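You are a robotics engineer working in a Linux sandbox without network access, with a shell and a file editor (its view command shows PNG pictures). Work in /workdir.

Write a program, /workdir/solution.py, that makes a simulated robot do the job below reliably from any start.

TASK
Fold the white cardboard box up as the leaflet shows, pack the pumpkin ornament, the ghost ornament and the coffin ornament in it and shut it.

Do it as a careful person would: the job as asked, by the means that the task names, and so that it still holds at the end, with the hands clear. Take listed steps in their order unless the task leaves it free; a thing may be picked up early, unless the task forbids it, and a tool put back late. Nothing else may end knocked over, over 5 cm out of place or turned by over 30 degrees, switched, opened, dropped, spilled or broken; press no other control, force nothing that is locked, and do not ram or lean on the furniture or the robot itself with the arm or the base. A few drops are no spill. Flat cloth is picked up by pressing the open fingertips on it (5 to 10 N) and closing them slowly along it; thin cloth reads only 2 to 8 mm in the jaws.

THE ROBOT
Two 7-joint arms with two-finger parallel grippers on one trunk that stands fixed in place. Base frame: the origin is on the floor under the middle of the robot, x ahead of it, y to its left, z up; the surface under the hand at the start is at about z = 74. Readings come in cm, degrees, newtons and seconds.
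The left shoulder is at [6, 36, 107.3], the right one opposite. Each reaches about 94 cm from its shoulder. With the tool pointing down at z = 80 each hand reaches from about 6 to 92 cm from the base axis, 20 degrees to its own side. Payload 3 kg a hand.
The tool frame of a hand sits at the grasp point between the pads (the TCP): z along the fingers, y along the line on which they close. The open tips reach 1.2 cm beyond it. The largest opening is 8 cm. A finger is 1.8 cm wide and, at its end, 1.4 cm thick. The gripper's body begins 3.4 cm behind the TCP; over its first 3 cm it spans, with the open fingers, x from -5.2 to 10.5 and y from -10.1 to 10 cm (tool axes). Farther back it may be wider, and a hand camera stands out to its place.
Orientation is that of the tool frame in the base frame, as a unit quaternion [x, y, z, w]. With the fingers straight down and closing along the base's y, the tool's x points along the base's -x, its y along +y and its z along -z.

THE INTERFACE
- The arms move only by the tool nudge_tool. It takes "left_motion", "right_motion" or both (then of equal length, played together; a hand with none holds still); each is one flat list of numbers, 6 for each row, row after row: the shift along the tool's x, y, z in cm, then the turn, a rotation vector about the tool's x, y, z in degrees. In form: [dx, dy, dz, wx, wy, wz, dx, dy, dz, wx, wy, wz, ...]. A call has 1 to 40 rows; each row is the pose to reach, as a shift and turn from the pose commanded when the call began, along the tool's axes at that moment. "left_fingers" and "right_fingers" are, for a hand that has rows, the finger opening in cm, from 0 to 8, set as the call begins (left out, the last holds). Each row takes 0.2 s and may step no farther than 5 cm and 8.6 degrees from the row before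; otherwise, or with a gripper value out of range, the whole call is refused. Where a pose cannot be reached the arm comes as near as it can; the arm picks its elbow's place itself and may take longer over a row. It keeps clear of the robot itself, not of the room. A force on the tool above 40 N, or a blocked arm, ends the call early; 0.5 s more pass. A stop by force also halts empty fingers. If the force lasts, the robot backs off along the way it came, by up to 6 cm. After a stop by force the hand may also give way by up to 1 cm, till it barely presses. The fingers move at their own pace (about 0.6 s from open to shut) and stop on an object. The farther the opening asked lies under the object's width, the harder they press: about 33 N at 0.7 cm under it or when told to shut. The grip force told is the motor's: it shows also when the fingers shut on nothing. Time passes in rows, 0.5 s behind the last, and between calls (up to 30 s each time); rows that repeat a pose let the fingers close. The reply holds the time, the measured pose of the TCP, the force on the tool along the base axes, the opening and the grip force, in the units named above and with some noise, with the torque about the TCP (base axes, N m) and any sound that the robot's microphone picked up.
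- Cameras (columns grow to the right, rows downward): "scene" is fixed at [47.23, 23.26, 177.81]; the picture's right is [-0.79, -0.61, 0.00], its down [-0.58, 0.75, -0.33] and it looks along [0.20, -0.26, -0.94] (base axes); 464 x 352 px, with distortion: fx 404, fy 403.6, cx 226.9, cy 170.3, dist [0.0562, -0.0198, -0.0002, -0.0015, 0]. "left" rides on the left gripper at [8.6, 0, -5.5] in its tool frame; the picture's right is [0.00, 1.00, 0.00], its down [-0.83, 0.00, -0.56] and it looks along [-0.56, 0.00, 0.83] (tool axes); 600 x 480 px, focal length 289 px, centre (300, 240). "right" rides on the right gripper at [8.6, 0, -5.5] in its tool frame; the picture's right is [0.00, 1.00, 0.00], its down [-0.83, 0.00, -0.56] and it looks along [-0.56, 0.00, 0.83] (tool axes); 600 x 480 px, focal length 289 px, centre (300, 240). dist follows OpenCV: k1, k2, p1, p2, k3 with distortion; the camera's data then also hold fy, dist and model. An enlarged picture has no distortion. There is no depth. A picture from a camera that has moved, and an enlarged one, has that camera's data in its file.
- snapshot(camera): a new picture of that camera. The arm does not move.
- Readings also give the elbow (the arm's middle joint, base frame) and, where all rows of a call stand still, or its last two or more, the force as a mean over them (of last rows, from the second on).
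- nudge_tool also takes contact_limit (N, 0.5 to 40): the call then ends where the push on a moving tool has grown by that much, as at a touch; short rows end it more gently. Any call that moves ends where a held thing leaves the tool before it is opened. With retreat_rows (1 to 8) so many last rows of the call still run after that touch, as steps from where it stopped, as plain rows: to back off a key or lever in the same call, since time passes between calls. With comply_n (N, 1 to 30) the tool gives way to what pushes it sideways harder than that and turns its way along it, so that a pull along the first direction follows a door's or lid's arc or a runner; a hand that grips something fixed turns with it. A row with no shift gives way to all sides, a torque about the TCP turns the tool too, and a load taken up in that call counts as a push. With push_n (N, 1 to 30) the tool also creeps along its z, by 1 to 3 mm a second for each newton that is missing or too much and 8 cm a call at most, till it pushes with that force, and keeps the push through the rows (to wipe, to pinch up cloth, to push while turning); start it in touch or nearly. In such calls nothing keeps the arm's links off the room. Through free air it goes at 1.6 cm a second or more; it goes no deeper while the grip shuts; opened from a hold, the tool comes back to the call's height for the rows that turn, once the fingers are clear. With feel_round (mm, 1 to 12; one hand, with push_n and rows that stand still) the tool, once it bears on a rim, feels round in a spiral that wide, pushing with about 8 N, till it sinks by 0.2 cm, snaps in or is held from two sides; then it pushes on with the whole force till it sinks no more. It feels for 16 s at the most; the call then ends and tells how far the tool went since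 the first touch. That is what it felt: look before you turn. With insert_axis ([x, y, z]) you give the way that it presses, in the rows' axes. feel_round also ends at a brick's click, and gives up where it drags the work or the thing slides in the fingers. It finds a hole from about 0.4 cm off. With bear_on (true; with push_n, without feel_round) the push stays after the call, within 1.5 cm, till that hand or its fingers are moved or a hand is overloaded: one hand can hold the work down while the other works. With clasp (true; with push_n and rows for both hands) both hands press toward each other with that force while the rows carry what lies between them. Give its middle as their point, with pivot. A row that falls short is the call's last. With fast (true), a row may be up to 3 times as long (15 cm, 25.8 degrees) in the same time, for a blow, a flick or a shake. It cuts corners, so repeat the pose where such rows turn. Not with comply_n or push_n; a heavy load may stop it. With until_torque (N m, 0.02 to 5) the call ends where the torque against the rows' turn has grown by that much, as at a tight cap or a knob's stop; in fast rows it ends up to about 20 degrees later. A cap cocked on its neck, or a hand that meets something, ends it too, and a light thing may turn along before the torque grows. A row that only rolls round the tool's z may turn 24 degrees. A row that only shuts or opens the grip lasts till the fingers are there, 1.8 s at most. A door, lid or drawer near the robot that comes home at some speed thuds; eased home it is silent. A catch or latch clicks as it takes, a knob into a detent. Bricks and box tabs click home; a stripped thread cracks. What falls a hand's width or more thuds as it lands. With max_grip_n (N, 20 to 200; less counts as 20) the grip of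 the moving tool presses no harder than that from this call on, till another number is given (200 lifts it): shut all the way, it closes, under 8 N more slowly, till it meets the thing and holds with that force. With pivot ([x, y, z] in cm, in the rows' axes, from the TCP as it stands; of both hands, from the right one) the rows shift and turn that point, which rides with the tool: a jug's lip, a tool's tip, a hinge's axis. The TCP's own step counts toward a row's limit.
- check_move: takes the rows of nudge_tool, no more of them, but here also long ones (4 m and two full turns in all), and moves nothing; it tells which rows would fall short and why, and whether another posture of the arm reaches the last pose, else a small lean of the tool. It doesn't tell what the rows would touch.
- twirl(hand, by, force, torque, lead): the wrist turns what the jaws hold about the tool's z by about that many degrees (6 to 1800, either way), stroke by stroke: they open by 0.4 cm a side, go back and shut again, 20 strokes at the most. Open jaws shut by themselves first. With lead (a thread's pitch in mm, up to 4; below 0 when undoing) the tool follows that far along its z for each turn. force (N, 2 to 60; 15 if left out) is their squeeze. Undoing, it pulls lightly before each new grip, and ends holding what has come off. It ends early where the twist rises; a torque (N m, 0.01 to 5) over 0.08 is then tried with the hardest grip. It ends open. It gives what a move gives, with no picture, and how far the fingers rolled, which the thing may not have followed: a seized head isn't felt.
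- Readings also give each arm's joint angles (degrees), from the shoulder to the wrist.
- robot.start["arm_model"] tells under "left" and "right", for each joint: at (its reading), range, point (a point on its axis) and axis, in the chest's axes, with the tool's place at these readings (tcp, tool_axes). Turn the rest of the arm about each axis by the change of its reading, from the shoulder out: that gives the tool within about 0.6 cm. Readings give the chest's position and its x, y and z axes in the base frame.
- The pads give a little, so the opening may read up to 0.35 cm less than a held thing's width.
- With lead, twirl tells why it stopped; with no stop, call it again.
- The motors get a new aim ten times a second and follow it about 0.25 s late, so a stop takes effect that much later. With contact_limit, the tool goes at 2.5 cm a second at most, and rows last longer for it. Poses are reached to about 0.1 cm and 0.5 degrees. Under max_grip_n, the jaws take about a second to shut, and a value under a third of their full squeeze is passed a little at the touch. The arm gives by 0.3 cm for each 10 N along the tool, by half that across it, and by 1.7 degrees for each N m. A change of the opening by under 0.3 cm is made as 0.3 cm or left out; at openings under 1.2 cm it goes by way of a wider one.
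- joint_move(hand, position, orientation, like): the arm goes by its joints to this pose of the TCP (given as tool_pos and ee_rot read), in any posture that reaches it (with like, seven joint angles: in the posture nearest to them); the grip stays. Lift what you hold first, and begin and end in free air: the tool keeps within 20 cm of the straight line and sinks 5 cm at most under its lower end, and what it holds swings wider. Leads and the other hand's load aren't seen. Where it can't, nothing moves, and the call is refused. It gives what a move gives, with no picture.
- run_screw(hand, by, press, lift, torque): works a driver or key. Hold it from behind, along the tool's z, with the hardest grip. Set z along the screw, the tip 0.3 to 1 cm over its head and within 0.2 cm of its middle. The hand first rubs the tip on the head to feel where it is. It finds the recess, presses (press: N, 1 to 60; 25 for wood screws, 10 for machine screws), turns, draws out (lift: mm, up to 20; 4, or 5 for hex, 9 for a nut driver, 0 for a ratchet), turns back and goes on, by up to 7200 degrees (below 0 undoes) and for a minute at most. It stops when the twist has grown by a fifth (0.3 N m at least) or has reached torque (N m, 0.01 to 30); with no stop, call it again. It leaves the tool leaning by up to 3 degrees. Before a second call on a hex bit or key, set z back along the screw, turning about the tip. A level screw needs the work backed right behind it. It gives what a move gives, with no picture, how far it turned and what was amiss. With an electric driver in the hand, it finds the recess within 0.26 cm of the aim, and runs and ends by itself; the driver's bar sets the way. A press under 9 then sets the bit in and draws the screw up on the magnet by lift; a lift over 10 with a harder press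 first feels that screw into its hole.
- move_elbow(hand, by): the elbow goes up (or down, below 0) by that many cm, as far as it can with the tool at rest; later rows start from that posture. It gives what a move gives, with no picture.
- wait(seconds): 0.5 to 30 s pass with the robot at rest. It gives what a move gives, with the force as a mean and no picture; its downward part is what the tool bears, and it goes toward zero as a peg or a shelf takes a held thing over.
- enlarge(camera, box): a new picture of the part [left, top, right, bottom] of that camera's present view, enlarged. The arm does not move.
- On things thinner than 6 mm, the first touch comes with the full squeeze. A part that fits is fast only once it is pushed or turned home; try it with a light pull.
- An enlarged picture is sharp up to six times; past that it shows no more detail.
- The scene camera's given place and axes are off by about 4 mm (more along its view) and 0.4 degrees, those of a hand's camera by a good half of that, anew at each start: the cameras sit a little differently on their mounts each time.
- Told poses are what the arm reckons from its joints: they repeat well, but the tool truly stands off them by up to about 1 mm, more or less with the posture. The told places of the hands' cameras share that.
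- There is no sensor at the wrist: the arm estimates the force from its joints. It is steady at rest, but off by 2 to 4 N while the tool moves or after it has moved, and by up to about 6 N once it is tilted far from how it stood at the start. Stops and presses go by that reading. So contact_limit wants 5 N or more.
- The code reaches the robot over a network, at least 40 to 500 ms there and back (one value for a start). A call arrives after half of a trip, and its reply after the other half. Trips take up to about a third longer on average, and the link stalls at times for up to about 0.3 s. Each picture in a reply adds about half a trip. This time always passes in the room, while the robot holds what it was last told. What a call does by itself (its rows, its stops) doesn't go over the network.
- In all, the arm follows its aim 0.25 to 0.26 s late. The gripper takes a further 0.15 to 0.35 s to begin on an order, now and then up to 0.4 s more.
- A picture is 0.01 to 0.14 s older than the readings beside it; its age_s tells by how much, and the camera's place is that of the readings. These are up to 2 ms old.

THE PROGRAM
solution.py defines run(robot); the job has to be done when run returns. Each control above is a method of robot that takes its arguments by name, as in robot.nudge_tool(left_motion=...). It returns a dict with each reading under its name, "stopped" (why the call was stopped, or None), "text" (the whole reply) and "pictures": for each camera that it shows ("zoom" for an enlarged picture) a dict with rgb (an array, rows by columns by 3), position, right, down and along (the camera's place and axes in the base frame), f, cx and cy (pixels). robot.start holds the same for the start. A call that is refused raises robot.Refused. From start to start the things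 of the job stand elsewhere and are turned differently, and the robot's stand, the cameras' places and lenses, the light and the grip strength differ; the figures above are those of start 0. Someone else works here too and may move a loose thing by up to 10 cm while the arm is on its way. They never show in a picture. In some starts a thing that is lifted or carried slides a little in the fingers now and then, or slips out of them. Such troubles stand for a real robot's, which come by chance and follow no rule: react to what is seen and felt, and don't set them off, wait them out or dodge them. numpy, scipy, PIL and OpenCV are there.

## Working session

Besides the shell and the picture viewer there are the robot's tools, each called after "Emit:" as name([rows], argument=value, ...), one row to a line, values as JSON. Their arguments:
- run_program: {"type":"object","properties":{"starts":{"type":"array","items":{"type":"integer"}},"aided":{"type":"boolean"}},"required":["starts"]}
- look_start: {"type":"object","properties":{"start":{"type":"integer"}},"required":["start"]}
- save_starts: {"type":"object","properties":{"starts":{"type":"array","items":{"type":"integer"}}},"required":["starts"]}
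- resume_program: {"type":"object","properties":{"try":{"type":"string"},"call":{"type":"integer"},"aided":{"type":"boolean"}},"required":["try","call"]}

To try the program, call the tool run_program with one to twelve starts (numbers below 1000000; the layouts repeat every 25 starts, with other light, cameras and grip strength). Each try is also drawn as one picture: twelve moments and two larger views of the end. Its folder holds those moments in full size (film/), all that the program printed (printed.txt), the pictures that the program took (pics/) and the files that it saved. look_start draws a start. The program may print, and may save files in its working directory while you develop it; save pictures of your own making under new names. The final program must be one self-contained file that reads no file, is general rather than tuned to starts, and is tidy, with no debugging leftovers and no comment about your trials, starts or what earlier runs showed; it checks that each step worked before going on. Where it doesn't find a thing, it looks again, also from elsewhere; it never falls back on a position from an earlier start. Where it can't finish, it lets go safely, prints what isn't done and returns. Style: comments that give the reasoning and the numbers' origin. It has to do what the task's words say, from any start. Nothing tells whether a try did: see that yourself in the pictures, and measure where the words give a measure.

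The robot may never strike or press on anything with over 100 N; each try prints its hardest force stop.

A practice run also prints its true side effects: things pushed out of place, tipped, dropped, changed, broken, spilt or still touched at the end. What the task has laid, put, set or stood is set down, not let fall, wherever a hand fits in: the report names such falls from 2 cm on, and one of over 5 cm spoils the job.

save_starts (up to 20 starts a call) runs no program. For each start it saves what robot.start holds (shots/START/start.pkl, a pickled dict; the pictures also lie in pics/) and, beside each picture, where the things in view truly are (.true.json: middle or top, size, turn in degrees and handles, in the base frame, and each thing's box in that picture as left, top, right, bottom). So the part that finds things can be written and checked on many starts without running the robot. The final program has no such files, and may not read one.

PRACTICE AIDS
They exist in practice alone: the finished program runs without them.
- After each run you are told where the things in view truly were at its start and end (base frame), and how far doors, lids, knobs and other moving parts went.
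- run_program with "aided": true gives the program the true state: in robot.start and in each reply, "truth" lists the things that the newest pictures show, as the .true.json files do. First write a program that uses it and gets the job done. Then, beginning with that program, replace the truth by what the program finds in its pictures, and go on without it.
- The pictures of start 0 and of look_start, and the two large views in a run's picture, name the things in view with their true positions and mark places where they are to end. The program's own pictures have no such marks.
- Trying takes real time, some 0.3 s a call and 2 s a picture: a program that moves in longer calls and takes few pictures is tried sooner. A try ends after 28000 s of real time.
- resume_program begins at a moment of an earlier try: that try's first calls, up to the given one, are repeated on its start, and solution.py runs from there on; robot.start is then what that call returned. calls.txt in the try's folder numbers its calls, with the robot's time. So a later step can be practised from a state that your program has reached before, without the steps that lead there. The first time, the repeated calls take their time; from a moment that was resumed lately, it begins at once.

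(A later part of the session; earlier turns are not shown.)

View /workdir/v/a.png

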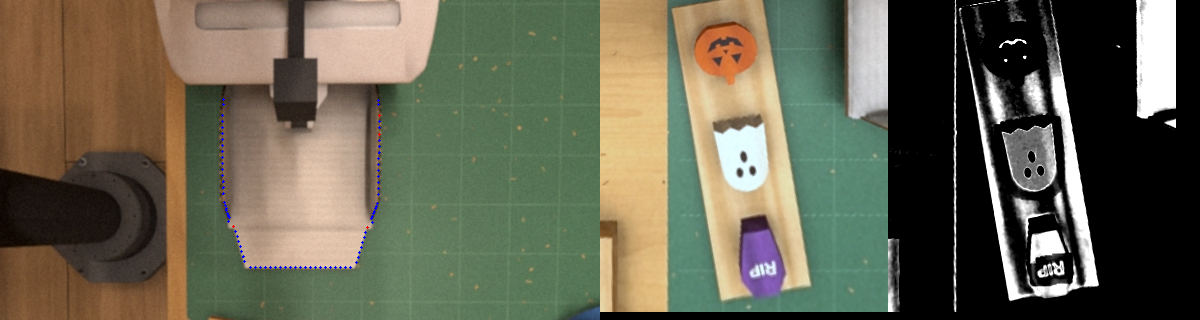

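```bash
cd /workdir && wc -l src/*.py && cat src/a_model.py src/b_vision.py
```

```text
  187 src/a_model.py
  371 src/b_vision.py
  214 src/c_motion.py
  134 src/d_look.py
  592 src/e_job.py
 1498 total
"""Fold the mailer box from its flat blank, pack the three ornaments and shut it.

Units are cm, degrees, newtons and seconds. Places on the box are given as (u, v, z):
u runs across it, away from the robot, v along it toward the lid, z up from the table.
"""
from collections import namedtuple

import cv2
import numpy as np
from scipy import ndimage
from scipy.optimize import least_squares
from scipy.spatial.transform import Rotation

UP = np.array([0.0, 0.0, 1.0])
HANDS = ("left", "right")
TABLE = 74.0  # height of the work surface, as the task gives it


class Trouble(Exception):
    """A step did not come out as it should."""


class Dropped(Trouble):
    """The robot reports that what it held has left the fingers."""


# ---------------------------------------------------------------- small maths

def sind(angle):
    return np.sin(np.radians(angle))


def cosd(angle):
    return np.cos(np.radians(angle))


def unit(vector):
    return np.asarray(vector, float) / np.linalg.norm(vector)


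def turn(axis, angle):
    """Rotation matrix about an axis."""
    return Rotation.from_rotvec(unit(axis) * angle, degrees=True).as_matrix()


def wrapped(angle):
    return (angle + 180) % 360 - 180


def ramp(value, low, high):
    """0 at low, 1 at high, and no more beyond them."""
    return np.clip((value - low) / (high - low), 0, 1)


def both_halves(half):
    return half + [(-x, y) for x, y in half[::-1]]


def steps(start, end, size):
    """Evenly spaced values after start up to end, at most size apart."""
    return np.linspace(start, end, max(1, int(np.ceil(abs(end - start) / size))) + 1)[1:]


# -------------------------------------------------------------------- the box

# The die-cut blank, measured in rectified close-up pictures. Each number is a crease.
CARD = 0.28      # thickness
SIDE = 7.65      # u of the side walls' creases
END = 8.15       # v of the front and back walls' creases
EAR = 7.88       # v of the ears' creases
WALL = 4.91      # from a wall's crease to its top
HEIGHT = WALL + CARD / 2
WING = 7.29      # u of the wings' creases
LID = 15.22      # from the lid's crease to the flap's
INNER_END = 18.45  # -v of the inner wall's free edge, between its tabs
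FLAP_END = 32.38   # v of the flap's free edge
WING_WIDTH = 4.02
WHERE = {1: "far", -1: "near"}
WHICH = {1: "back", -1: "front"}


def side_name(su):
    return f"{WHERE[su]} side"


def ear_name(su, sv):
    return f"{WHERE[su]} {WHICH[sv]} ear"


def wing_name(su):
    return f"{WHERE[su]} wing"


def blank_panels():
    """name: (parent, point on its crease, crease axis, convex outline); parents come first."""
    top, flap = END + WALL, END + WALL + LID
    panels = {
        "base": (None, None, None, both_halves([(SIDE, -END), (SIDE, END)])),
        "front wall": ("base", (0, -END), (-1, 0), both_halves([(7.8, -top), (7.8, -END)])),
        "wall top": ("front wall", (0, -top), (-1, 0), both_halves([(7.4, -13.7), (7.4, -top)])),
        "inner wall": ("wall top", (0, -13.7), (-1, 0), both_halves([(7.09, -INNER_END), (7.4, -13.7)])),
        "back wall": ("base", (0, END), (1, 0), both_halves([(SIDE, END), (SIDE, top)])),
        "lid": ("back wall", (0, top), (1, 0), both_halves([(WING, top), (WING, flap)])),
        "flap": ("lid", (0, flap), (1, 0), both_halves([(6.71, flap), (5.55, FLAP_END)])),
    }
    for su in (1, -1):
        def mirrored(outline):
            return [(su * u, v) for u, v in outline][::su]

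        panels[side_name(su)] = ("base", (su * SIDE, 0), (0, -su), mirrored(
            [(SIDE, -EAR), (12.55, -EAR), (12.55, EAR), (SIDE, EAR)]))
        panels[ear_name(su, -1)] = (side_name(su), (0, -EAR), (-1, 0), mirrored(
            [(8, -EAR), (8, -13.8), (11.37, -13.8), (12.36, -11.82), (12.36, -EAR)]))
        panels[ear_name(su, 1)] = (side_name(su), (0, EAR), (1, 0), mirrored(
            [(8, EAR), (12.36, EAR), (12.36, 11.45), (11.37, 13.43), (8, 13.43)]))
        panels[wing_name(su)] = ("lid", (su * WING, 0), (0, -su), mirrored(
            [(WING, 13.7), (8.04, 13.85), (8.85, 14.38), (9.72, 15.3), (10.53, 16.6),
             (11.31, 18.17), (11.31, 26.03), (WING, 27.62)]))
        panels[f"{WHERE[su]} tab"] = ("inner wall", (0, -INNER_END), (-1, 0), mirrored(
            [(2.5, -18.74), (5.9, -18.74), (5.9, -INNER_END), (2.5, -INNER_END)]))
    return {name: (*hinge, np.array(outline)) for name, (*hinge, outline) in panels.items()}


PANELS = blank_panels()
# Once the inner wall's tabs are in their slots, they hold all these creases at fixed angles.
TRAY = {"front wall": 89.5, "wall top": 88, "inner wall": 91,
        **{side_name(su): 89 for su in WHERE}, **{ear_name(su, sv): 90 for su in WHERE for sv in WHICH}}


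def hanging_on(creases):
    """The panels that move with any of these creases."""
    family = list(creases)
    for name, (parent, *_) in PANELS.items():
        if parent in family and name not in family:
            family.append(name)
    return family


def within(outline, points):
    """Which points lie inside a convex, anticlockwise outline."""
    along = np.roll(outline, -1, axis=0) - outline
    offset = points[:, None, :2] - outline
    return (along[:, 0] * offset[..., 1] - along[:, 1] * offset[..., 0] >= 0).all(axis=1)


class Box:
    """Where the box stands and how far each crease is folded."""

    def __init__(self, x, y, yaw, angles=None):
        self.x, self.y, self.yaw = x, y, wrapped(yaw)
        self.angles = dict(angles or {})
        self.locked = self.angles.get("front wall", 0) > 82  # unlocked, it springs much further back
        if self.locked:
            self.angles.update(TRAY)
        self.origin = np.array([x, y, TABLE])
        self.v = np.array([-sind(yaw), cosd(yaw), 0.0])
        self.lid_side = 1 if self.v[1] > 0 else -1  # +1 with the lid to the robot's left
        self.u = np.cross(self.v, UP) * self.lid_side
        # Each hand works at the end that lies on its own side, so the arms never cross.
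        self.back, self.front = HANDS[::self.lid_side]

    def at(self, u, v, z):
        return self.origin + self.u * u + self.v * v + UP * z

    def moved(self, x, y, yaw):
        return Box(x, y, yaw, self.angles)

    def folded(self, angles):
        return Box(self.x, self.y, self.yaw, {**self.angles, **angles})

    def frames(self):
        """name: (matrix, offset) that take a point of the flat blank to the base frame."""
        frames = {"base": (np.column_stack([self.u, self.v, UP]), self.origin)}
        for name, (parent, point, axis, _) in PANELS.items():
            if parent:
                fold = turn([*axis, 0], self.angles.get(name, 0))
                point = np.array([*point, CARD / 2])
                matrix, offset = frames[parent]
                frames[name] = (matrix @ fold, matrix @ (point - fold @ point) + offset)
        return frames

    def corners(self):
        """name: the panel's corners in the base frame."""
        return {name: np.insert(PANELS[name][3], 2, CARD / 2, axis=1) @ matrix.T + offset
                for name, (matrix, offset) in self.frames().items()}


# --------------------------------------------------------------------- vision

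FINGER_ROW = 310  # a hand's own fingers fill its camera's picture from this row down


class Picture:
    """A picture with its camera. blockers are (centre, radius) balls around the other arm."""

    def __init__(self, camera, data, mount=np.zeros(6), blockers=()):
        self.camera, self.data, self.mount, self.blockers = camera, data, mount, blockers
        self.rgb = np.asarray(data["rgb"], np.float32)
        # Card is far brighter than the mat in red and than the wood in blue.
        white = cv2.GaussianBlur((self.rgb[..., 0] + 2 * self.rgb[..., 2]) / 3, (0, 0), 0.7)
        self.white = white / np.percentile(white, 97)

    def place(self, mount=None):
        """The camera's position and axes, put right by the error of its mount."""
        mount = self.mount if mount is None else mount
        axes = np.column_stack([self.data[key] for key in ("right", "down", "along")])
        position = np.asarray(self.data["position"]) + axes @ mount[:3]
        return position, axes @ Rotation.from_rotvec(mount[3:], degrees=True).as_matrix()

    def project(self, points, mount=None):
        position, axes = self.place(mount)
        local = (np.asarray(points) - position) @ axes
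        depth = np.maximum(local[..., 2], 0.1)
        x, y = local[..., 0] / depth, local[..., 1] / depth
        if self.data.get("dist") is not None:
            k1, k2, p1, p2, k3 = self.data["dist"]
            r2 = np.minimum(x * x + y * y, 1.0)
            gain = 1 + k1 * r2 + k2 * r2 ** 2 + k3 * r2 ** 3
            x, y = (x * gain + 2 * p1 * x * y + p2 * (r2 + 2 * x * x),
                    y * gain + p1 * (r2 + 2 * y * y) + 2 * p2 * x * y)
        f = self.data["f"]
        # Pixel centres lie at half-integers in the camera's data and at integers in the array.
        return np.stack([self.data["cx"] + f * x, self.data["cy"] + self.data.get("fy", f) * y], -1) - 0.5

    def shows(self, points):
        """Which points are inside the picture and not behind a hand or an arm."""
        pixels = self.project(points)
        rows, columns = self.white.shape
        limit = [columns - 4, rows - 4 if self.camera == "scene" else FINGER_ROW]
        seen = ((pixels > 3) & (pixels < limit)).all(axis=-1)
        eye = self.place()[0]
        rays = points - eye
        for centre, radius in self.blockers:
            share = np.clip(rays @ (centre - eye) / (rays * rays).sum(-1), 0, 1)
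            seen &= np.linalg.norm(eye + rays * share[..., None] - centre, axis=-1) > radius
        return seen


class Plan:
    """A picture redrawn as seen from straight above; rows run along x and columns along y."""

    def __init__(self, picture, xs, ys, height, scale, tint=1):
        self.corner, self.scale = np.array([xs[0], ys[0]]), scale
        self.x, self.y = np.meshgrid(np.arange(*xs, 1 / scale), np.arange(*ys, 1 / scale), indexing="ij")
        points = np.dstack([self.x, self.y, np.full_like(self.x, height)])
        self.rgb = cv2.remap(picture.rgb, np.float32(picture.project(points)), None, cv2.INTER_LINEAR) / tint
        self.seen = picture.shows(points)


def card_tint(box, pictures):
    """The colour cast of these pictures of the flat blank, which is white."""
    points = np.array([box.at(u, v, CARD) for u in range(-6, 7, 2) for v in range(-6, 27, 2)])
    colour = np.median(np.concatenate([
        picture.rgb[tuple(np.int32(picture.project(points)[picture.shows(points)]).T[::-1])]
        for picture in pictures]), axis=0)
    return colour / colour.mean()


def shadow(box, eye, corner, scale, shape, panels=PANELS):
    """Mask of the table that those panels of the box hide from the eye."""
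    mask = np.zeros(shape, np.uint8)
    for points in map(box.corners().get, panels):
        flat = points + (points - eye) * ((points[:, 2:] - TABLE) / (eye[2] - points[:, 2:]))
        cv2.fillConvexPoly(mask, np.int32((flat[:, 1::-1] - corner[::-1]) * scale * 16), 1, shift=4)
    return mask


def search_box(picture, last=None, panels=PANELS):
    """Rough pose of the box in a scene picture: where those panels are brightest against their surround.

    Without a last pose it looks for the flat blank all over the mat.
    """
    scale, half = 2, 38  # px per cm, and cm from the base's middle that hold the whole blank
    plan = Plan(picture, (20, 115), (-50, 70), TABLE, scale)
    _, green, blue = cv2.split(plan.rgb)
    greenness = np.where(plan.seen & (green > blue), green / (plan.rgb[..., 0] + 10), 0)
    mat = greenness > np.percentile(greenness[plan.seen], 90)
    blue = np.minimum(blue / np.median(blue[mat]), 2)  # so that nothing counts for more than card does
    start, reach, swing = (last, 14, 42) if last else (Box(plan.x.mean(), plan.y.mean(), 0), np.inf, 180)
    best = (-np.inf,)
    for yaw in start.yaw + np.arange(-swing, swing + 1, 3):
        inside = shadow(start.moved(start.x, start.y, yaw), picture.place()[0], start.origin[:2] - half, scale,
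                        (2 * half * scale + 1,) * 2, panels)
        ring = cv2.dilate(inside, np.ones((7, 7), np.uint8)) - inside
        score = cv2.filter2D(blue, -1, np.float32(inside / inside.sum() - ring / ring.sum()))
        score[np.hypot(plan.x - start.x, plan.y - start.y) > reach] = -np.inf
        cell = np.unravel_index(score.argmax(), score.shape)
        best = max(best, (score[cell], plan.x[cell], plan.y[cell], yaw))
    return start.moved(*best[1:])


def free_strip(picture, box, tint):
    """The y range in which the mat is bare, or under the box, all across the working depth."""
    scale = 4
    plan = Plan(picture, (54, 76), (-50, 60), TABLE, scale, tint)
    under = shadow(box, picture.place()[0], plan.corner, scale, plan.x.shape)
    red, green, blue = cv2.split(cv2.GaussianBlur(plan.rgb, (0, 0), 0.7))
    mat = (green > 1.2 * red) & (green > blue)  # green/red is about 1.43 on it and 0.8 on wood
    free = mat | (cv2.dilate(under, np.ones((7, 7), np.uint8)) > 0) | ~plan.seen
    # Crumbs and the mat's grid lines are under 1 cm across.
    free = ~ndimage.binary_opening(~free, np.ones((scale, scale)))
    labels, _ = ndimage.label(free.all(axis=0))
    ys = plan.y[0][labels == np.bincount(labels[labels > 0]).argmax()]
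    return ys[0], ys[-1]


def rim_samples():
    """Points every half cm round each panel, with the outward direction and whether the edge is cut."""
    names, points, outward = [], [], []
    for name, (*_, outline) in PANELS.items():
        for a, b in zip(outline, np.roll(outline, -1, axis=0)):
            count = int(np.linalg.norm(b - a) / 0.5)
            for share in np.linspace(0, 1, count + 1)[1:-1]:
                names.append(name)
                points.append([*(a + (b - a) * share), 0])
                outward.append(np.cross(unit([*(b - a), 0]), UP))
    points, outward = np.array(points), np.array(outward)
    joined = [within(panel[3], points + 0.05 * outward) for panel in PANELS.values()]
    # The folded wall's top, lit from above between two shaded faces, shows like a cut strip.
    top = np.array(names) == "wall top"
    points[top] += outward[top] * CARD / 2
    return np.array(names), points, outward, ~np.any(joined, axis=0) | top


RIM_NAME, RIM_POINT, RIM_OUTWARD, RIM_CUT = rim_samples()
RIM_PANEL = np.array([list(PANELS).index(name) for name in RIM_NAME])


def placed(frames, panel, points):
    """Points of the flat blank, each on the panel with that index, in the base frame."""
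    matrices, offsets = (np.array(part) for part in zip(*(frames[name] for name in PANELS)))
    return np.einsum("nij,nj->ni", matrices[panel], points) + offsets[panel]


def first_hit(frames, eye, points):
    """How far beyond each point its ray from the eye first meets card; negative if before it."""
    nearest = np.full(len(points), np.inf)
    for name, (matrix, offset) in frames.items():
        start, rays = (eye - offset) @ matrix, (points - eye) @ matrix
        for face in (0, CARD):
            share = (face - start[2]) / np.where(np.abs(rays[:, 2]) < 1e-6, 1e-6, rays[:, 2])
            hit = (share > 0) & within(PANELS[name][3], start + rays * share[:, None])
            nearest = np.where(hit, np.minimum(nearest, share), nearest)
    return (nearest - 1) * np.linalg.norm(points - eye, axis=1)


def edge_axes(picture, rim, along):
    """Pixels of points on an edge, and the directions across and along the edge there."""
    pixels = picture.project(rim)
    tangent = picture.project(along) - pixels
    tangent /= np.linalg.norm(tangent, axis=1, keepdims=True) + 1e-9
    return pixels, tangent[:, ::-1] * [1, -1], tangent


def cross_sections(pixels, normal, tangent, offsets):
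    """Spots at those offsets across each edge. Three side by side even out the pattern of the flutes."""
    return (pixels[:, None, None] + normal[:, None, None] * offsets[:, None, None]
            + tangent[:, None, None] * np.array([-1.5, 0, 1.5])[:, None])


class Edges:
    """The places in a picture at which a white face of the box should give way to something darker.

    That is so at each cut edge, whose flutes are dark, and at a crease with the table behind it.
    """

    def __init__(self, box, picture, panels=PANELS):
        frames, eye = box.frames(), picture.place()[0]
        pick = np.isin(RIM_NAME, list(panels))
        panel, local, outward = RIM_PANEL[pick], RIM_POINT[pick].copy(), RIM_OUTWARD[pick]
        rim = placed(frames, panel, local)
        facing = ((placed(frames, panel, local + UP) - rim) * (eye - rim)).sum(1)
        local[:, 2] = CARD * (facing > 0)
        rim, along, inner, outer = (placed(frames, panel, local + shift) for shift in (
            0, 0.1 * np.cross(UP, outward), -0.6 * outward, 0.55 * outward))
        pixels, normal, tangent = edge_axes(picture, rim, along)
        width = ((pixels - picture.project(inner)) * normal).sum(1)
        normal *= np.sign(width)[:, None]
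        beyond = first_hit(frames, eye, outer)
        use = (picture.shows(rim) & (np.abs(width) > 0.8)       # not seen edge-on
               & (first_hit(frames, eye, rim) > -0.3) & (first_hit(frames, eye, inner) > -0.3)
               & np.where(RIM_CUT[pick], beyond > 0.5, np.isinf(beyond)))  # no slit to a neighbour
        self.picture, self.panel, self.local = picture, panel[use], local[use]
        self.pixels, self.normal, self.tangent = pixels[use], normal[use], tangent[use]

    def drops(self, offsets):
        """The fall in whiteness per px at these offsets along each normal."""
        def profile(shift):
            spots = cross_sections(self.pixels, self.normal, self.tangent, offsets + shift)
            return ndimage.map_coordinates(self.picture.white, [spots[..., 1], spots[..., 0]],
                                           order=1, mode="nearest").mean(-1)
        return profile(-0.5) - profile(0.5)

    def find(self, reach):
        """Look for each edge within reach px; sets found (px) and weight (0 where there is none)."""
        offsets = np.arange(-reach, reach + 0.1, 0.25)
        drops = np.maximum(self.drops(offsets), 0)
        peak = (drops * (1 - 0.4 * np.abs(offsets) / reach)).argmax(axis=1)
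        near = drops ** 2 * (np.abs(offsets - offsets[peak, None]) < 1.3) + 1e-12
        self.found = self.pixels + self.normal * (near @ offsets / near.sum(1))[:, None]
        # Card against the mat falls by about 0.2 a px, grain and print by under 0.02.
        self.weight = np.clip((drops[np.arange(len(peak)), peak] - 0.02) / 0.06, 0, 1)

    def misses(self, frames, mount):
        pixels = self.picture.project(placed(frames, self.panel, self.local), mount)
        return ((self.found - pixels) * self.normal).sum(1)


def fit_box(box, pictures, panels=PANELS, calibrate=False, reach=0.9):
    """Fit the box's pose and its bent creases to those panels' edges, first sought within reach cm.

    With calibrate, the errors of the cameras' mounts are fitted too and left in the pictures.
    Gives the box and the share of its edges that were found in place, 0 if they don't fix the pose.
    """
    creases = [name for name in panels if box.angles.get(name) and not (box.locked and name in TRAY)]
    cameras = sorted({picture.camera for picture in pictures}) if calibrate else []
    # Pose, swelling of bright areas by blur (px), creases, mounts: first guess and how far it may be off.
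    guess = np.array([box.x, box.y, box.yaw, 0] + [box.angles.get(name, 0) for name in creases]
                     + [0] * 6 * len(cameras), float)
    spread = np.array([5, 5, 10, 0.3] + [5] * len(creases) + [0.25] * 6 * len(cameras))

    def unpack(values):
        mounts = dict(zip(cameras, values[4 + len(creases):].reshape(-1, 6)))
        return box.moved(*values[:3]).folded(dict(zip(creases, values[4:]))), mounts

    def misses(values):
        trial, mounts = unpack(values)
        frames = trial.frames()
        return np.concatenate([edges.misses(frames, mounts.get(edges.picture.camera))
                               for edges in views]) - values[3]

    values = guess.copy()
    for stage in (1, 0.5, 0.25, 0):
        trial, mounts = unpack(values)
        views, widest = [], 0
        for picture in pictures:
            picture.mount = mounts.get(picture.camera, picture.mount)
            views.append(Edges(trial, picture, panels))
            distance = np.linalg.norm(picture.place()[0] - box.origin)
            pixels = max(2.5, stage * reach * picture.data["f"] / distance)
            views[-1].find(pixels)
            widest = max(widest, pixels)
        weight = np.concatenate([edges.weight for edges in views])
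        if weight.sum() < 20:
            return box, 0.0
        for scale in (widest / 2, widest / 5):  # px; misses beyond this count less and less
            trust = np.sqrt(weight / (1 + (misses(values) / scale) ** 2) ** 2)
            result = least_squares(lambda x: np.r_[trust * misses(x), (x - guess) / spread], values,
                                   method="lm", max_nfev=8 * len(values))
            values = result.x
    trial, mounts = unpack(values)
    for picture in pictures:
        picture.mount = mounts.get(picture.camera, picture.mount)
    doubt = np.sqrt(np.diag(np.linalg.inv(result.jac.T @ result.jac)))
    share = np.mean((weight > 0.15) & (np.abs(misses(values)) < 1.5))
    return trial, share if doubt[:2].max() < 0.15 else 0.0


def locate(box, pictures, panels=PANELS):
    """The fit from that pose or, unless it is clearly right, the best from eight poses round it."""
    best, share = fit_box(box, pictures, panels)
    for angle in range(0, 360, 45):
        if share > 0.8:
            break
        other = fit_box(box.moved(box.x + 1.5 * cosd(angle), box.y + 1.5 * sind(angle), box.yaw), pictures, panels)
        if other[1] > share + 0.05:
            best, share = other
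    return best, share


def crease_angle(box, pictures, name):
    """The angle of one crease at which most edges of its panel, and of those on it, show.

    A face may be in shade or seen edge-on, so any sharp change of colour counts as an edge.
    """
    family = hanging_on([name])
    sharp = RIM_CUT.copy()
    for child in family[1:]:
        _, point, (x, y), _ = PANELS[child]
        if box.angles.get(child, 0) > 45:
            sharp |= (RIM_NAME == child) & (np.abs((RIM_POINT[:, :2] - point) @ [y, -x]) < 0.01)
    pick = sharp & np.isin(RIM_NAME, family)
    colours = [cv2.GaussianBlur(np.log(picture.rgb + 15), (0, 0), 0.7) for picture in pictures]

    def support(angle):
        frames, total = box.folded({name: angle}).frames(), 0
        rim, along = (placed(frames, RIM_PANEL[pick], RIM_POINT[pick] + UP * CARD / 2 + shift)
                      for shift in (0, 0.1 * np.cross(UP, RIM_OUTWARD[pick])))
        for picture, colour in zip(pictures, colours):
            spots = cross_sections(*edge_axes(picture, rim, along), np.arange(-3, 4))
            profile = cv2.remap(colour, np.float32(spots.reshape(len(rim), -1, 2)), None, cv2.INTER_LINEAR)
            change = np.abs(np.diff(profile.reshape(*spots.shape[:3], 3).mean(2), axis=1)).max(axis=(1, 2))
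            seen = picture.shows(rim) & (first_hit(frames, picture.place()[0], rim) > -0.5)
            # Grain and flutes change by under 4 % a px, edges by 20. A missing edge speaks against the angle.
            total += ((ramp(change, 0.04, 0.2) - 0.3) * seen).sum()
        return total

    best, expected = max(range(0, 100, 3), key=support), box.angles.get(name, 0)  # none stays bent further
    return expected if support(expected) > 0.8 * support(best) - 1 else best


# Outline, marks on the face and the best grip's place along the length, from rectified close-ups.
Ornament = namedtuple("Ornament", "outline marks grip width")
ORNAMENTS = {
    "ghost": Ornament(both_halves([(2.07, -2.55), (1.85, 0.9), (1.5, 1.9), (0.6, 2.6)]),
                      [(-0.53, 1.0), (0.53, 1.0), (0, -0.25)], 0.0, 4.1),
    "coffin": Ornament(both_halves([(1.07, -2.7), (1.88, 1.0), (1.05, 2.7)]),
                       [(-0.75, 0.5), (0, 0.5), (0.7, 0.6)], 0.5, 3.8),
    "pumpkin": Ornament(both_halves([(1.15, -2.45), (2.1, -1.7), (2.55, -0.6), (2.35, 0.4), (1.6, 1.2),
                                     (0.45, 1.55), (0.3, 2.3)]),
                        [(-0.75, 0.2), (0.75, 0.2), (-0.7, -1.2), (0.7, -1.2)], -0.5, 5.1),
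}
ORNAMENT_TOP = TABLE + 2.3  # 1.8 thick; halfway between lying on the mat and on the 0.9 board


def likeness(name, plan):
    """0 to 1 for each spot: how much it has that ornament's colour. Ratios don't mind the light."""
    red, green, blue = cv2.split(plan.rgb + 1)
    if name == "coffin":  # blue/green is about 1.8 and red/green 1.6
        return np.float32(ramp(blue / green, 1.2, 1.45) * ramp(red / green, 1.1, 1.3) * plan.seen)
    if name == "pumpkin":  # green/red is about 0.5, and over 0.7 on wood
        like, light = ramp(green / red, 0.68, 0.58) * ramp(blue / green, 0.9, 0.7), red
    else:  # blue/red is over 0.8, and about 0.55 on wood
        like, light = ramp(blue / red, 0.62, 0.72) * ramp(green / red, 1.15, 1.05), blue
    # Their marks and shaded sides have much the same hue, but are far darker than the face.
    brightest = ndimage.maximum_filter(light * (like > 0.5), int(1.5 * plan.scale)) + 1
    return np.float32(like * ramp(light / brightest, 0.6, 0.85) * plan.seen)


def match_ornament(name, plan):
    """Best (score, middle, direction of its head).

    The score is 0.65 to 0.9 where colour, outline and face agree, and under 0.4 for the colour alone.
    """
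    ornament, like, half = ORNAMENTS[name], likeness(name, plan), int(4 * plan.scale)
    best = (-np.inf,)
    for angle in range(0, 360, 4):
        head, across = np.array([cosd(angle), sind(angle)]), np.array([sind(angle), -cosd(angle)])

        def pixels(points):  # in sixteenths, column first
            return np.int32((np.array(points) @ [across, head] * plan.scale + half)[:, ::-1] * 16)

        body, marks = np.zeros((2, 2 * half + 1, 2 * half + 1), np.uint8)
        cv2.fillPoly(body, [pixels(ornament.outline)], 1, shift=4)
        for mark in pixels(ornament.marks):
            cv2.circle(marks, tuple(map(int, mark)), int(0.2 * plan.scale * 16), 1, -1, shift=4)
        ring = cv2.dilate(body, np.ones((plan.scale + 1,) * 2, np.uint8)) - body
        body -= marks
        score = cv2.filter2D(like, -1, np.float32(body / body.sum() - marks / marks.sum() / 2
                                                  - ring / ring.sum() / 2), borderType=cv2.BORDER_CONSTANT)
        # A thing that is cut off by the picture's edge would seem to have an outline there.
        score[ndimage.minimum_filter(plan.seen, 6 * plan.scale, mode="constant") == 0] = 0
        cell = np.unravel_index(score.argmax(), score.shape)
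        if score[cell] > best[0]:
            best = score[cell], np.array([plan.x[cell], plan.y[cell], ORNAMENT_TOP]), np.r_[head, 0]
    return best
```

```bash
cd /workdir && cat src/c_motion.py src/d_look.py
```

```text
# --------------------------------------------------------------------- motion

# The hand in its tool frame, from the robot's description and from touching the table.
TIP = 1.18       # the fingertips end this far beyond the tool's point
THICK = 1.38     # a fingertip, along the closing line
HALF_WIDE = 0.9  # half a fingertip, across that line
PALM = -3.4
CAMERA = np.array([8.6, 0, -5.5])
STIFFNESS = 33   # N for each cm by which a hand stays behind its aim
SHOULDER = {"left": np.array([6, 36, 0]), "right": np.array([6, -36, 0])}  # seen from above
CLEAR = TABLE + 16  # at this height the tool's point passes over everything on the mat


class Pose(namedtuple("Pose", "place axes")):
    def shifted(self, shift):
        return Pose(self.place + shift, self.axes)

    def up(self, rise):
        return self.shifted(UP * rise)

    def at_least(self, height):
        return self.up(max(0, height - self.place[2]))

    def turned(self, centre, axis, angle):
        matrix = turn(axis, angle)
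        return Pose(centre + matrix @ (self.place - centre), matrix @ self.axes)


def tool_axes(fingers, camera):
    """The tool's axes from where its fingers point and on which side its camera is."""
    z = unit(fingers)
    x = unit(camera - z * (camera @ z))
    return np.column_stack([x, np.cross(z, x), z])


def leaning(lean, toward, camera_on_top=True):
    """Axes of a hand that leans that way and closes across it."""
    camera = UP * sind(lean) - toward * cosd(lean)
    return tool_axes(-toward * sind(lean) - UP * cosd(lean), camera if camera_on_top else -camera)


def upright(heading):
    """Axes of a hand that points down, its camera turned that far from the robot's side."""
    return tool_axes(-UP, -np.array([cosd(heading), sind(heading), 0]))


def heading_of(axes):
    return np.degrees(np.arctan2(-axes[1, 0], -axes[0, 0]))


def tip_corners(axes, opening=0):
    """The corners of the fingers' ends, from the tool's point."""
    return np.array([[x, side * (opening / 2 + y), TIP] for x in (-HALF_WIDE, HALF_WIDE)
                     for side in (-1, 1) for y in (0, THICK)]) @ axes.T


def resting(axes, point, opening=0):
    """The pose in which the fingertips' lowest edge has its middle on the point."""
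    corners = tip_corners(axes, opening)
    return Pose(point - corners[corners[:, 2] < corners[:, 2].min() + 0.02].mean(0), axes)


def part_at(axes, part, point):
    """The pose that puts a part of the hand, given in the tool frame, on the point."""
    return Pose(point - axes @ part, axes)


def against(axes, crease, flat, angle, radius):
    """Shut fingers against the outer face of a panel, which lay along flat and stands at angle."""
    along, outward = flat * cosd(angle) + UP * sind(angle), flat * sind(angle) - UP * cosd(angle)
    corners = tip_corners(axes)
    gaps = corners @ outward
    weights = np.exp((gaps.min() - gaps) / 0.12)  # so the touch passes smoothly from corner to corner
    touch = weights @ corners / weights.sum()
    touch += outward * (gaps.min() - touch @ outward)
    return Pose(crease + along * radius + outward * CARD / 2 - touch, axes)


def between(start, way, step, swing):
    """Poses from start through the way, at most step cm and swing degrees apart."""
    rows = []
    for end in way:
        spin = Rotation.from_matrix(start.axes.T @ end.axes).as_rotvec()
        size = max(np.linalg.norm(end.place - start.place) / step, np.degrees(np.linalg.norm(spin)) / swing)
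        rows += [Pose(start.place + (end.place - start.place) * share,
                      start.axes @ Rotation.from_rotvec(spin * share).as_matrix())
                 for share in steps(0, 1, 1 / max(1, size - 1e-6))]
        start = end
    return rows


class Arms:
    """Moves the hands through poses in the base frame.

    The robot takes rows relative to the pose it was last told, so that aim is kept here. A hand
    presses by being aimed into the work, and how far it lags behind tells the force more finely
    than the force reading does.
    """

    def __init__(self, robot):
        self.robot, self.reading = robot, robot.start
        self.aim = {hand: self.pose(hand) for hand in HANDS}
        self.clicks = 0

    def pose(self, hand):
        return Pose(np.array(self.reading[f"{hand}_tool_pos"], float),
                    Rotation.from_quat(self.reading[f"{hand}_ee_rot"]).as_matrix())

    def lag(self, hand):
        return self.pose(hand).place - self.aim[hand].place

    def opening(self, hand):
        return self.reading[f"{hand}_grip_width"]

    def wait(self, seconds):
        self.reading = self.robot.wait(seconds=seconds)

    def motion(self, hand, rows):
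        place, axes = self.aim[hand]
        return {f"{hand}_motion": [round(float(number), 4) for row in rows for number in (
            *axes.T @ (row.place - place), *Rotation.from_matrix(axes.T @ row.axes).as_rotvec(degrees=True))]}

    def reaches(self, hand, way):
        return "every row is in reach" in self.robot.check_move(**self.motion(hand, way))["text"]

    def move(self, hand, *way, fingers=None, step=3.5, swing=8, hold=0, **options):
        """Go through the poses, step cm in each 0.2 s row, and stay for hold rows."""
        rows = between(self.aim[hand], way or [self.aim[hand]], step, swing)
        rows += rows[-1:] * hold
        if fingers is not None:
            options[f"{hand}_fingers"] = fingers
        while rows:
            batch, rows = rows[:40], rows[40:]
            self.reading = self.robot.nudge_tool(**self.motion(hand, batch), **options)
            options.pop(f"{hand}_fingers", None)
            text, stopped = self.reading["text"], self.reading["stopped"]
            self.clicks += sum(line.count("click") for line in text.splitlines() if line.startswith("heard"))
            if stopped:  # a stop leaves both hands aimed where they are
                self.aim = {each: self.pose(each) for each in HANDS}
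                raise (Dropped if "held thing" in stopped else Trouble)(stopped)
            if "out of reach" in text:
                self.aim[hand] = self.pose(hand)
                raise Trouble(f"the {hand} hand fell short of a pose")
            self.aim[hand] = batch[-1]

    def work(self, hand, pose=None, **options):
        """A move with card between the fingers; card that gives is taken for a dropped thing."""
        pose = pose or self.aim[hand]
        for _ in range(3):
            try:
                return self.move(hand, pose, **options)
            except Dropped:
                pass
        raise Trouble("the card keeps slipping from the fingers")

    def fly(self, hand, pose, fingers=None, height=CLEAR):
        """Up, across and down to a pose in free air."""
        start, end = self.aim[hand].at_least(height), pose.at_least(height)
        if start.place[2] > self.aim[hand].place[2]:
            self.move(hand, start)
        headings = heading_of(start.axes), heading_of(end.axes)
        # The wrist can't swing the camera round by the far side.
        by_way = [Pose((start.place + end.place) / 2, upright(np.mean(headings)))] * int(np.ptp(headings) > 100)
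        self.move(hand, *by_way, end, fingers=fingers)
        if end.place[2] > pose.place[2]:
            self.move(hand, pose, step=1.3)  # slow enough for the force stop to act in time

    def park(self, hand):
        """Beside the table, out of the scene camera's way. A joint move also makes the aim exact."""
        pose = Pose(SHOULDER[hand] * [1, 1.15, 1] + [32, 0, TABLE + 26], upright(0))
        self.move(hand, self.aim[hand].at_least(CLEAR))
        self.move(hand, Pose(pose.place, self.aim[hand].axes))
        self.fly(hand, pose)
        self.reading = self.robot.joint_move(
            hand=hand, position=pose.place.tolist(), orientation=Rotation.from_matrix(pose.axes).as_quat().tolist(),
            like=self.robot.start[f"{hand}_joint angles"])

    def raise_elbow(self, hand):
        """An elbow that has drifted inward would bring the wrist down on the other arm."""
        self.reading = self.robot.move_elbow(hand=hand, by=10)

    def feel(self, hand, pose, depth):
        """Sink from the pose, 10 N at a time, till the hand rests on something. Gives its height."""
        self.move(hand, pose, step=0.5, hold=1)
        idle = self.lag(hand)[2]
        for sunk in steps(0, depth, 0.3):
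            self.move(hand, pose.up(-sunk), step=0.2, hold=1)
            if self.lag(hand)[2] - idle > 0.13:
                return self.pose(hand).place[2]
        raise Trouble(f"the {hand} hand felt nothing where it should have touched")

    def press(self, hand, pose, force, touching=False):
        """Press down on what lies at the pose with about that force, and stay so."""
        self.move(hand, pose.up(0 if touching else 0.4), step=0.4, hold=2)
        idle = 0 if touching else self.reading[f"{hand}_force"][2]
        # A loaded arm gives outward by 0.015 cm for each N, so the aim is drawn in by as much.
        inward = unit((SHOULDER[hand] - pose.place) * [1, 1, 0]) * 0.015
        depth, expected = 0.25, 5
        for _ in range(6):
            self.move(hand, pose.up(-depth).shifted(inward * expected), step=0.2, hold=3)
            felt = self.reading[f"{hand}_force"][2] - idle
            if felt > force - 3:
                return
            deeper = min(0.7, (force - felt) / STIFFNESS)
            depth, expected = depth + deeper, min(force, felt + 28 * deeper)
        if felt < force / 2:
            raise Trouble(f"the {hand} hand found nothing to press on")

    def release(self, hand):
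        """End a press and rise clear."""
        here = Pose(self.pose(hand).place, self.aim[hand].axes)
        self.move(hand, here.up(0.2), here.up(1.5), step=0.4)


# -------------------------------------------------------------------- looking

# The middle of the part of a hand's picture that its fingers leave free, in the tool frame.
SIGHT = np.array([-sind(17.6), 0, cosd(17.6)])
HAND_BALLS = [((0, 0, -1), 3), ((0, -6.5, -7), 5), ((0, 0, -7), 6), ((0, 6.5, -7), 5), (CAMERA, 3),
              ((0, 0, -14), 6)]
WRIST = np.array([0, 0, -21])
GOOD_FIT = 0.55  # share of the box's edges found in place; a right fit has 0.8 or more


def apart_from(creases):
    return [name for name in PANELS if name not in hanging_on(creases)]


def toward_shoulder(hand, place, line):
    """Axes of an upright hand with its camera along the line, on the side the wrist manages best."""
    return tool_axes(-UP, line if line @ (SHOULDER[hand] - place) > 0 else -line)


def overhead(hand, target, height, spin=0):
    """An upright hand that looks at the target, drawn in to a reach that is easy at that height."""
    out = (target - SHOULDER[hand]) * [1, 1, 0]
    place = SHOULDER[hand] + out * min(1, 66 / np.linalg.norm(out)) + UP * (TABLE + height)
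    return Pose(place, upright(np.degrees(np.arctan2(out[1], out[0])) + spin))


class Lookout(Arms):
    """Keeps track of where the box is and how far it is folded."""

    def __init__(self, robot):
        super().__init__(robot)
        self.box = None
        self.mounts = dict.fromkeys((*HANDS, "scene"), np.zeros(6))
        self.strip = self.tint = None

    def angle(self, crease):
        return self.box.angles.get(crease, 0)

    def picture(self, camera):
        self.wait(0.5)  # a picture is a little older than its readings, so the hand must be at rest
        data = self.robot.snapshot(camera=camera)["pictures"][camera]
        blockers = []
        for hand in set(HANDS) - {camera}:
            place, axes = self.pose(hand)
            blockers += [(place + axes @ centre, radius) for centre, radius in HAND_BALLS]
            blockers += [(centre, 9) for centre in np.linspace(place + axes @ WRIST, self.reading[f"{hand}_elbow"], 6)]
        return Picture(camera, data, self.mounts[camera], blockers)

    def measure(self, pictures, creases=()):
        """Bring the box up to date. The creases named may stand at any angle, the others as before."""
        box = self.box
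        if creases:
            rough, share = locate(box, pictures, apart_from(creases))
            box = rough if share > GOOD_FIT else box
        for crease in creases:
            box = box.folded({crease: crease_angle(box, pictures, crease)})
        box, share = locate(box, pictures)
        if share < GOOD_FIT:
            raise Trouble("the box is not where it should be")
        self.box = box

    def find_box(self, creases=()):
        """From the scene camera roughly, then from both hands exactly."""
        for hand in HANDS:
            self.park(hand)
        first, sure = self.strip is None, apart_from(creases)
        scene = self.picture("scene")
        rough = search_box(scene, None if first else self.box, sure)
        self.box = fit_box(rough, [scene], sure, reach=1.5)[0]
        # The first time, the flat blank also serves to find how each camera sits on its mount,
        # which takes views from several heights and sides.
        pictures = []
        for hand in HANDS:
            target = self.box.at(0, 17 if hand == self.box.back else -4, 0)
            for height, spin in ((27, 0), (17, 65), (21, -65)) if first else ((24, 0),):
                self.fly(hand, overhead(hand, target, height, spin))
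                pictures.append(self.picture(hand))
            self.park(hand)
        if first:
            pictures.append(scene)
            for reach in (1.5, 0.9):
                self.box = fit_box(self.box, pictures, calibrate=True, reach=reach)[0]
        self.measure(pictures, creases)
        if first:
            self.mounts = {picture.camera: picture.mount for picture in pictures}
            self.tint = card_tint(self.box, [picture for picture in pictures if picture.camera == "right"])
            self.strip = free_strip(scene, self.box, card_tint(self.box, [scene]))

    def outward(self, hand):
        return self.box.v if hand == self.box.back else -self.box.v

    def station(self, hand, axes=None, fingers=None, out=17):
        """To the hand's own end of the box. Only there is it far enough from the other to turn."""
        place = self.box.origin + self.outward(hand) * out + UP * 20.5
        self.move(hand, self.aim[hand].at_least(TABLE + 9), Pose(place, self.aim[hand].axes))
        if axes is not None:
            self.fly(hand, Pose(place, axes), fingers)

    def look(self, hand, *creases, out=17):
        """Leaning like this, the camera sees the table from 3 cm behind the hand to 28 cm ahead."""
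        self.station(hand, leaning(33, self.outward(hand)), out=out)
        self.measure([self.picture(hand)], creases)

    def look_down(self, hand, *creases, u=0):
        """A look that is in reach however the box lies."""
        self.fly(hand, overhead(hand, self.box.at(u, 0, 0) + self.outward(hand) * 7, 22))
        self.measure([self.picture(hand)], creases)

    def spot(self, name, near, span, scale):
        """Match an ornament in the right hand's picture, within span cm of a place."""
        ranges = [(middle - span, middle + span) for middle in near[:2]]
        return match_ornament(name, Plan(self.picture("right"), *ranges, ORNAMENT_TOP, scale, self.tint))

    def inspect(self, name, place, line):
        """Look nearly straight down from close by, so that no wall hides it. None if it isn't there."""
        pose = part_at(toward_shoulder("right", place, line), CAMERA + SIGHT * 18, place)
        out = (pose.place - SHOULDER["right"]) * [1, 1, 0]
        self.fly("right", pose.shifted(-unit(out) * max(0, np.linalg.norm(out) - 79)))
        score, middle, head = self.spot(name, place, 8, 10)
        return (middle, head) if score > 0.55 else None

    def find_ornament(self, name):
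        """Gives its middle and the way its head points; the right hand is then just above it."""
        beside = np.array([68, self.strip[0] - 7, TABLE])  # what bounds the free strip there is the board
        for place in (beside, self.box.at(0, 0, 0), self.box.at(0, -20 * self.box.lid_side, 0),
                      beside - [0, 14, 0], beside - [12, 0, 0], beside + [12, 0, 0]):
            self.fly("right", overhead("right", place - [7, 0, 0], 25))  # the camera sees most ahead of the hand
            score, middle, head = self.spot(name, place, 22, 6)
            found = score > 0.45 and self.inspect(name, middle, head)
            if found:
                return found
        raise Trouble(f"the {name} is nowhere to be seen")
```

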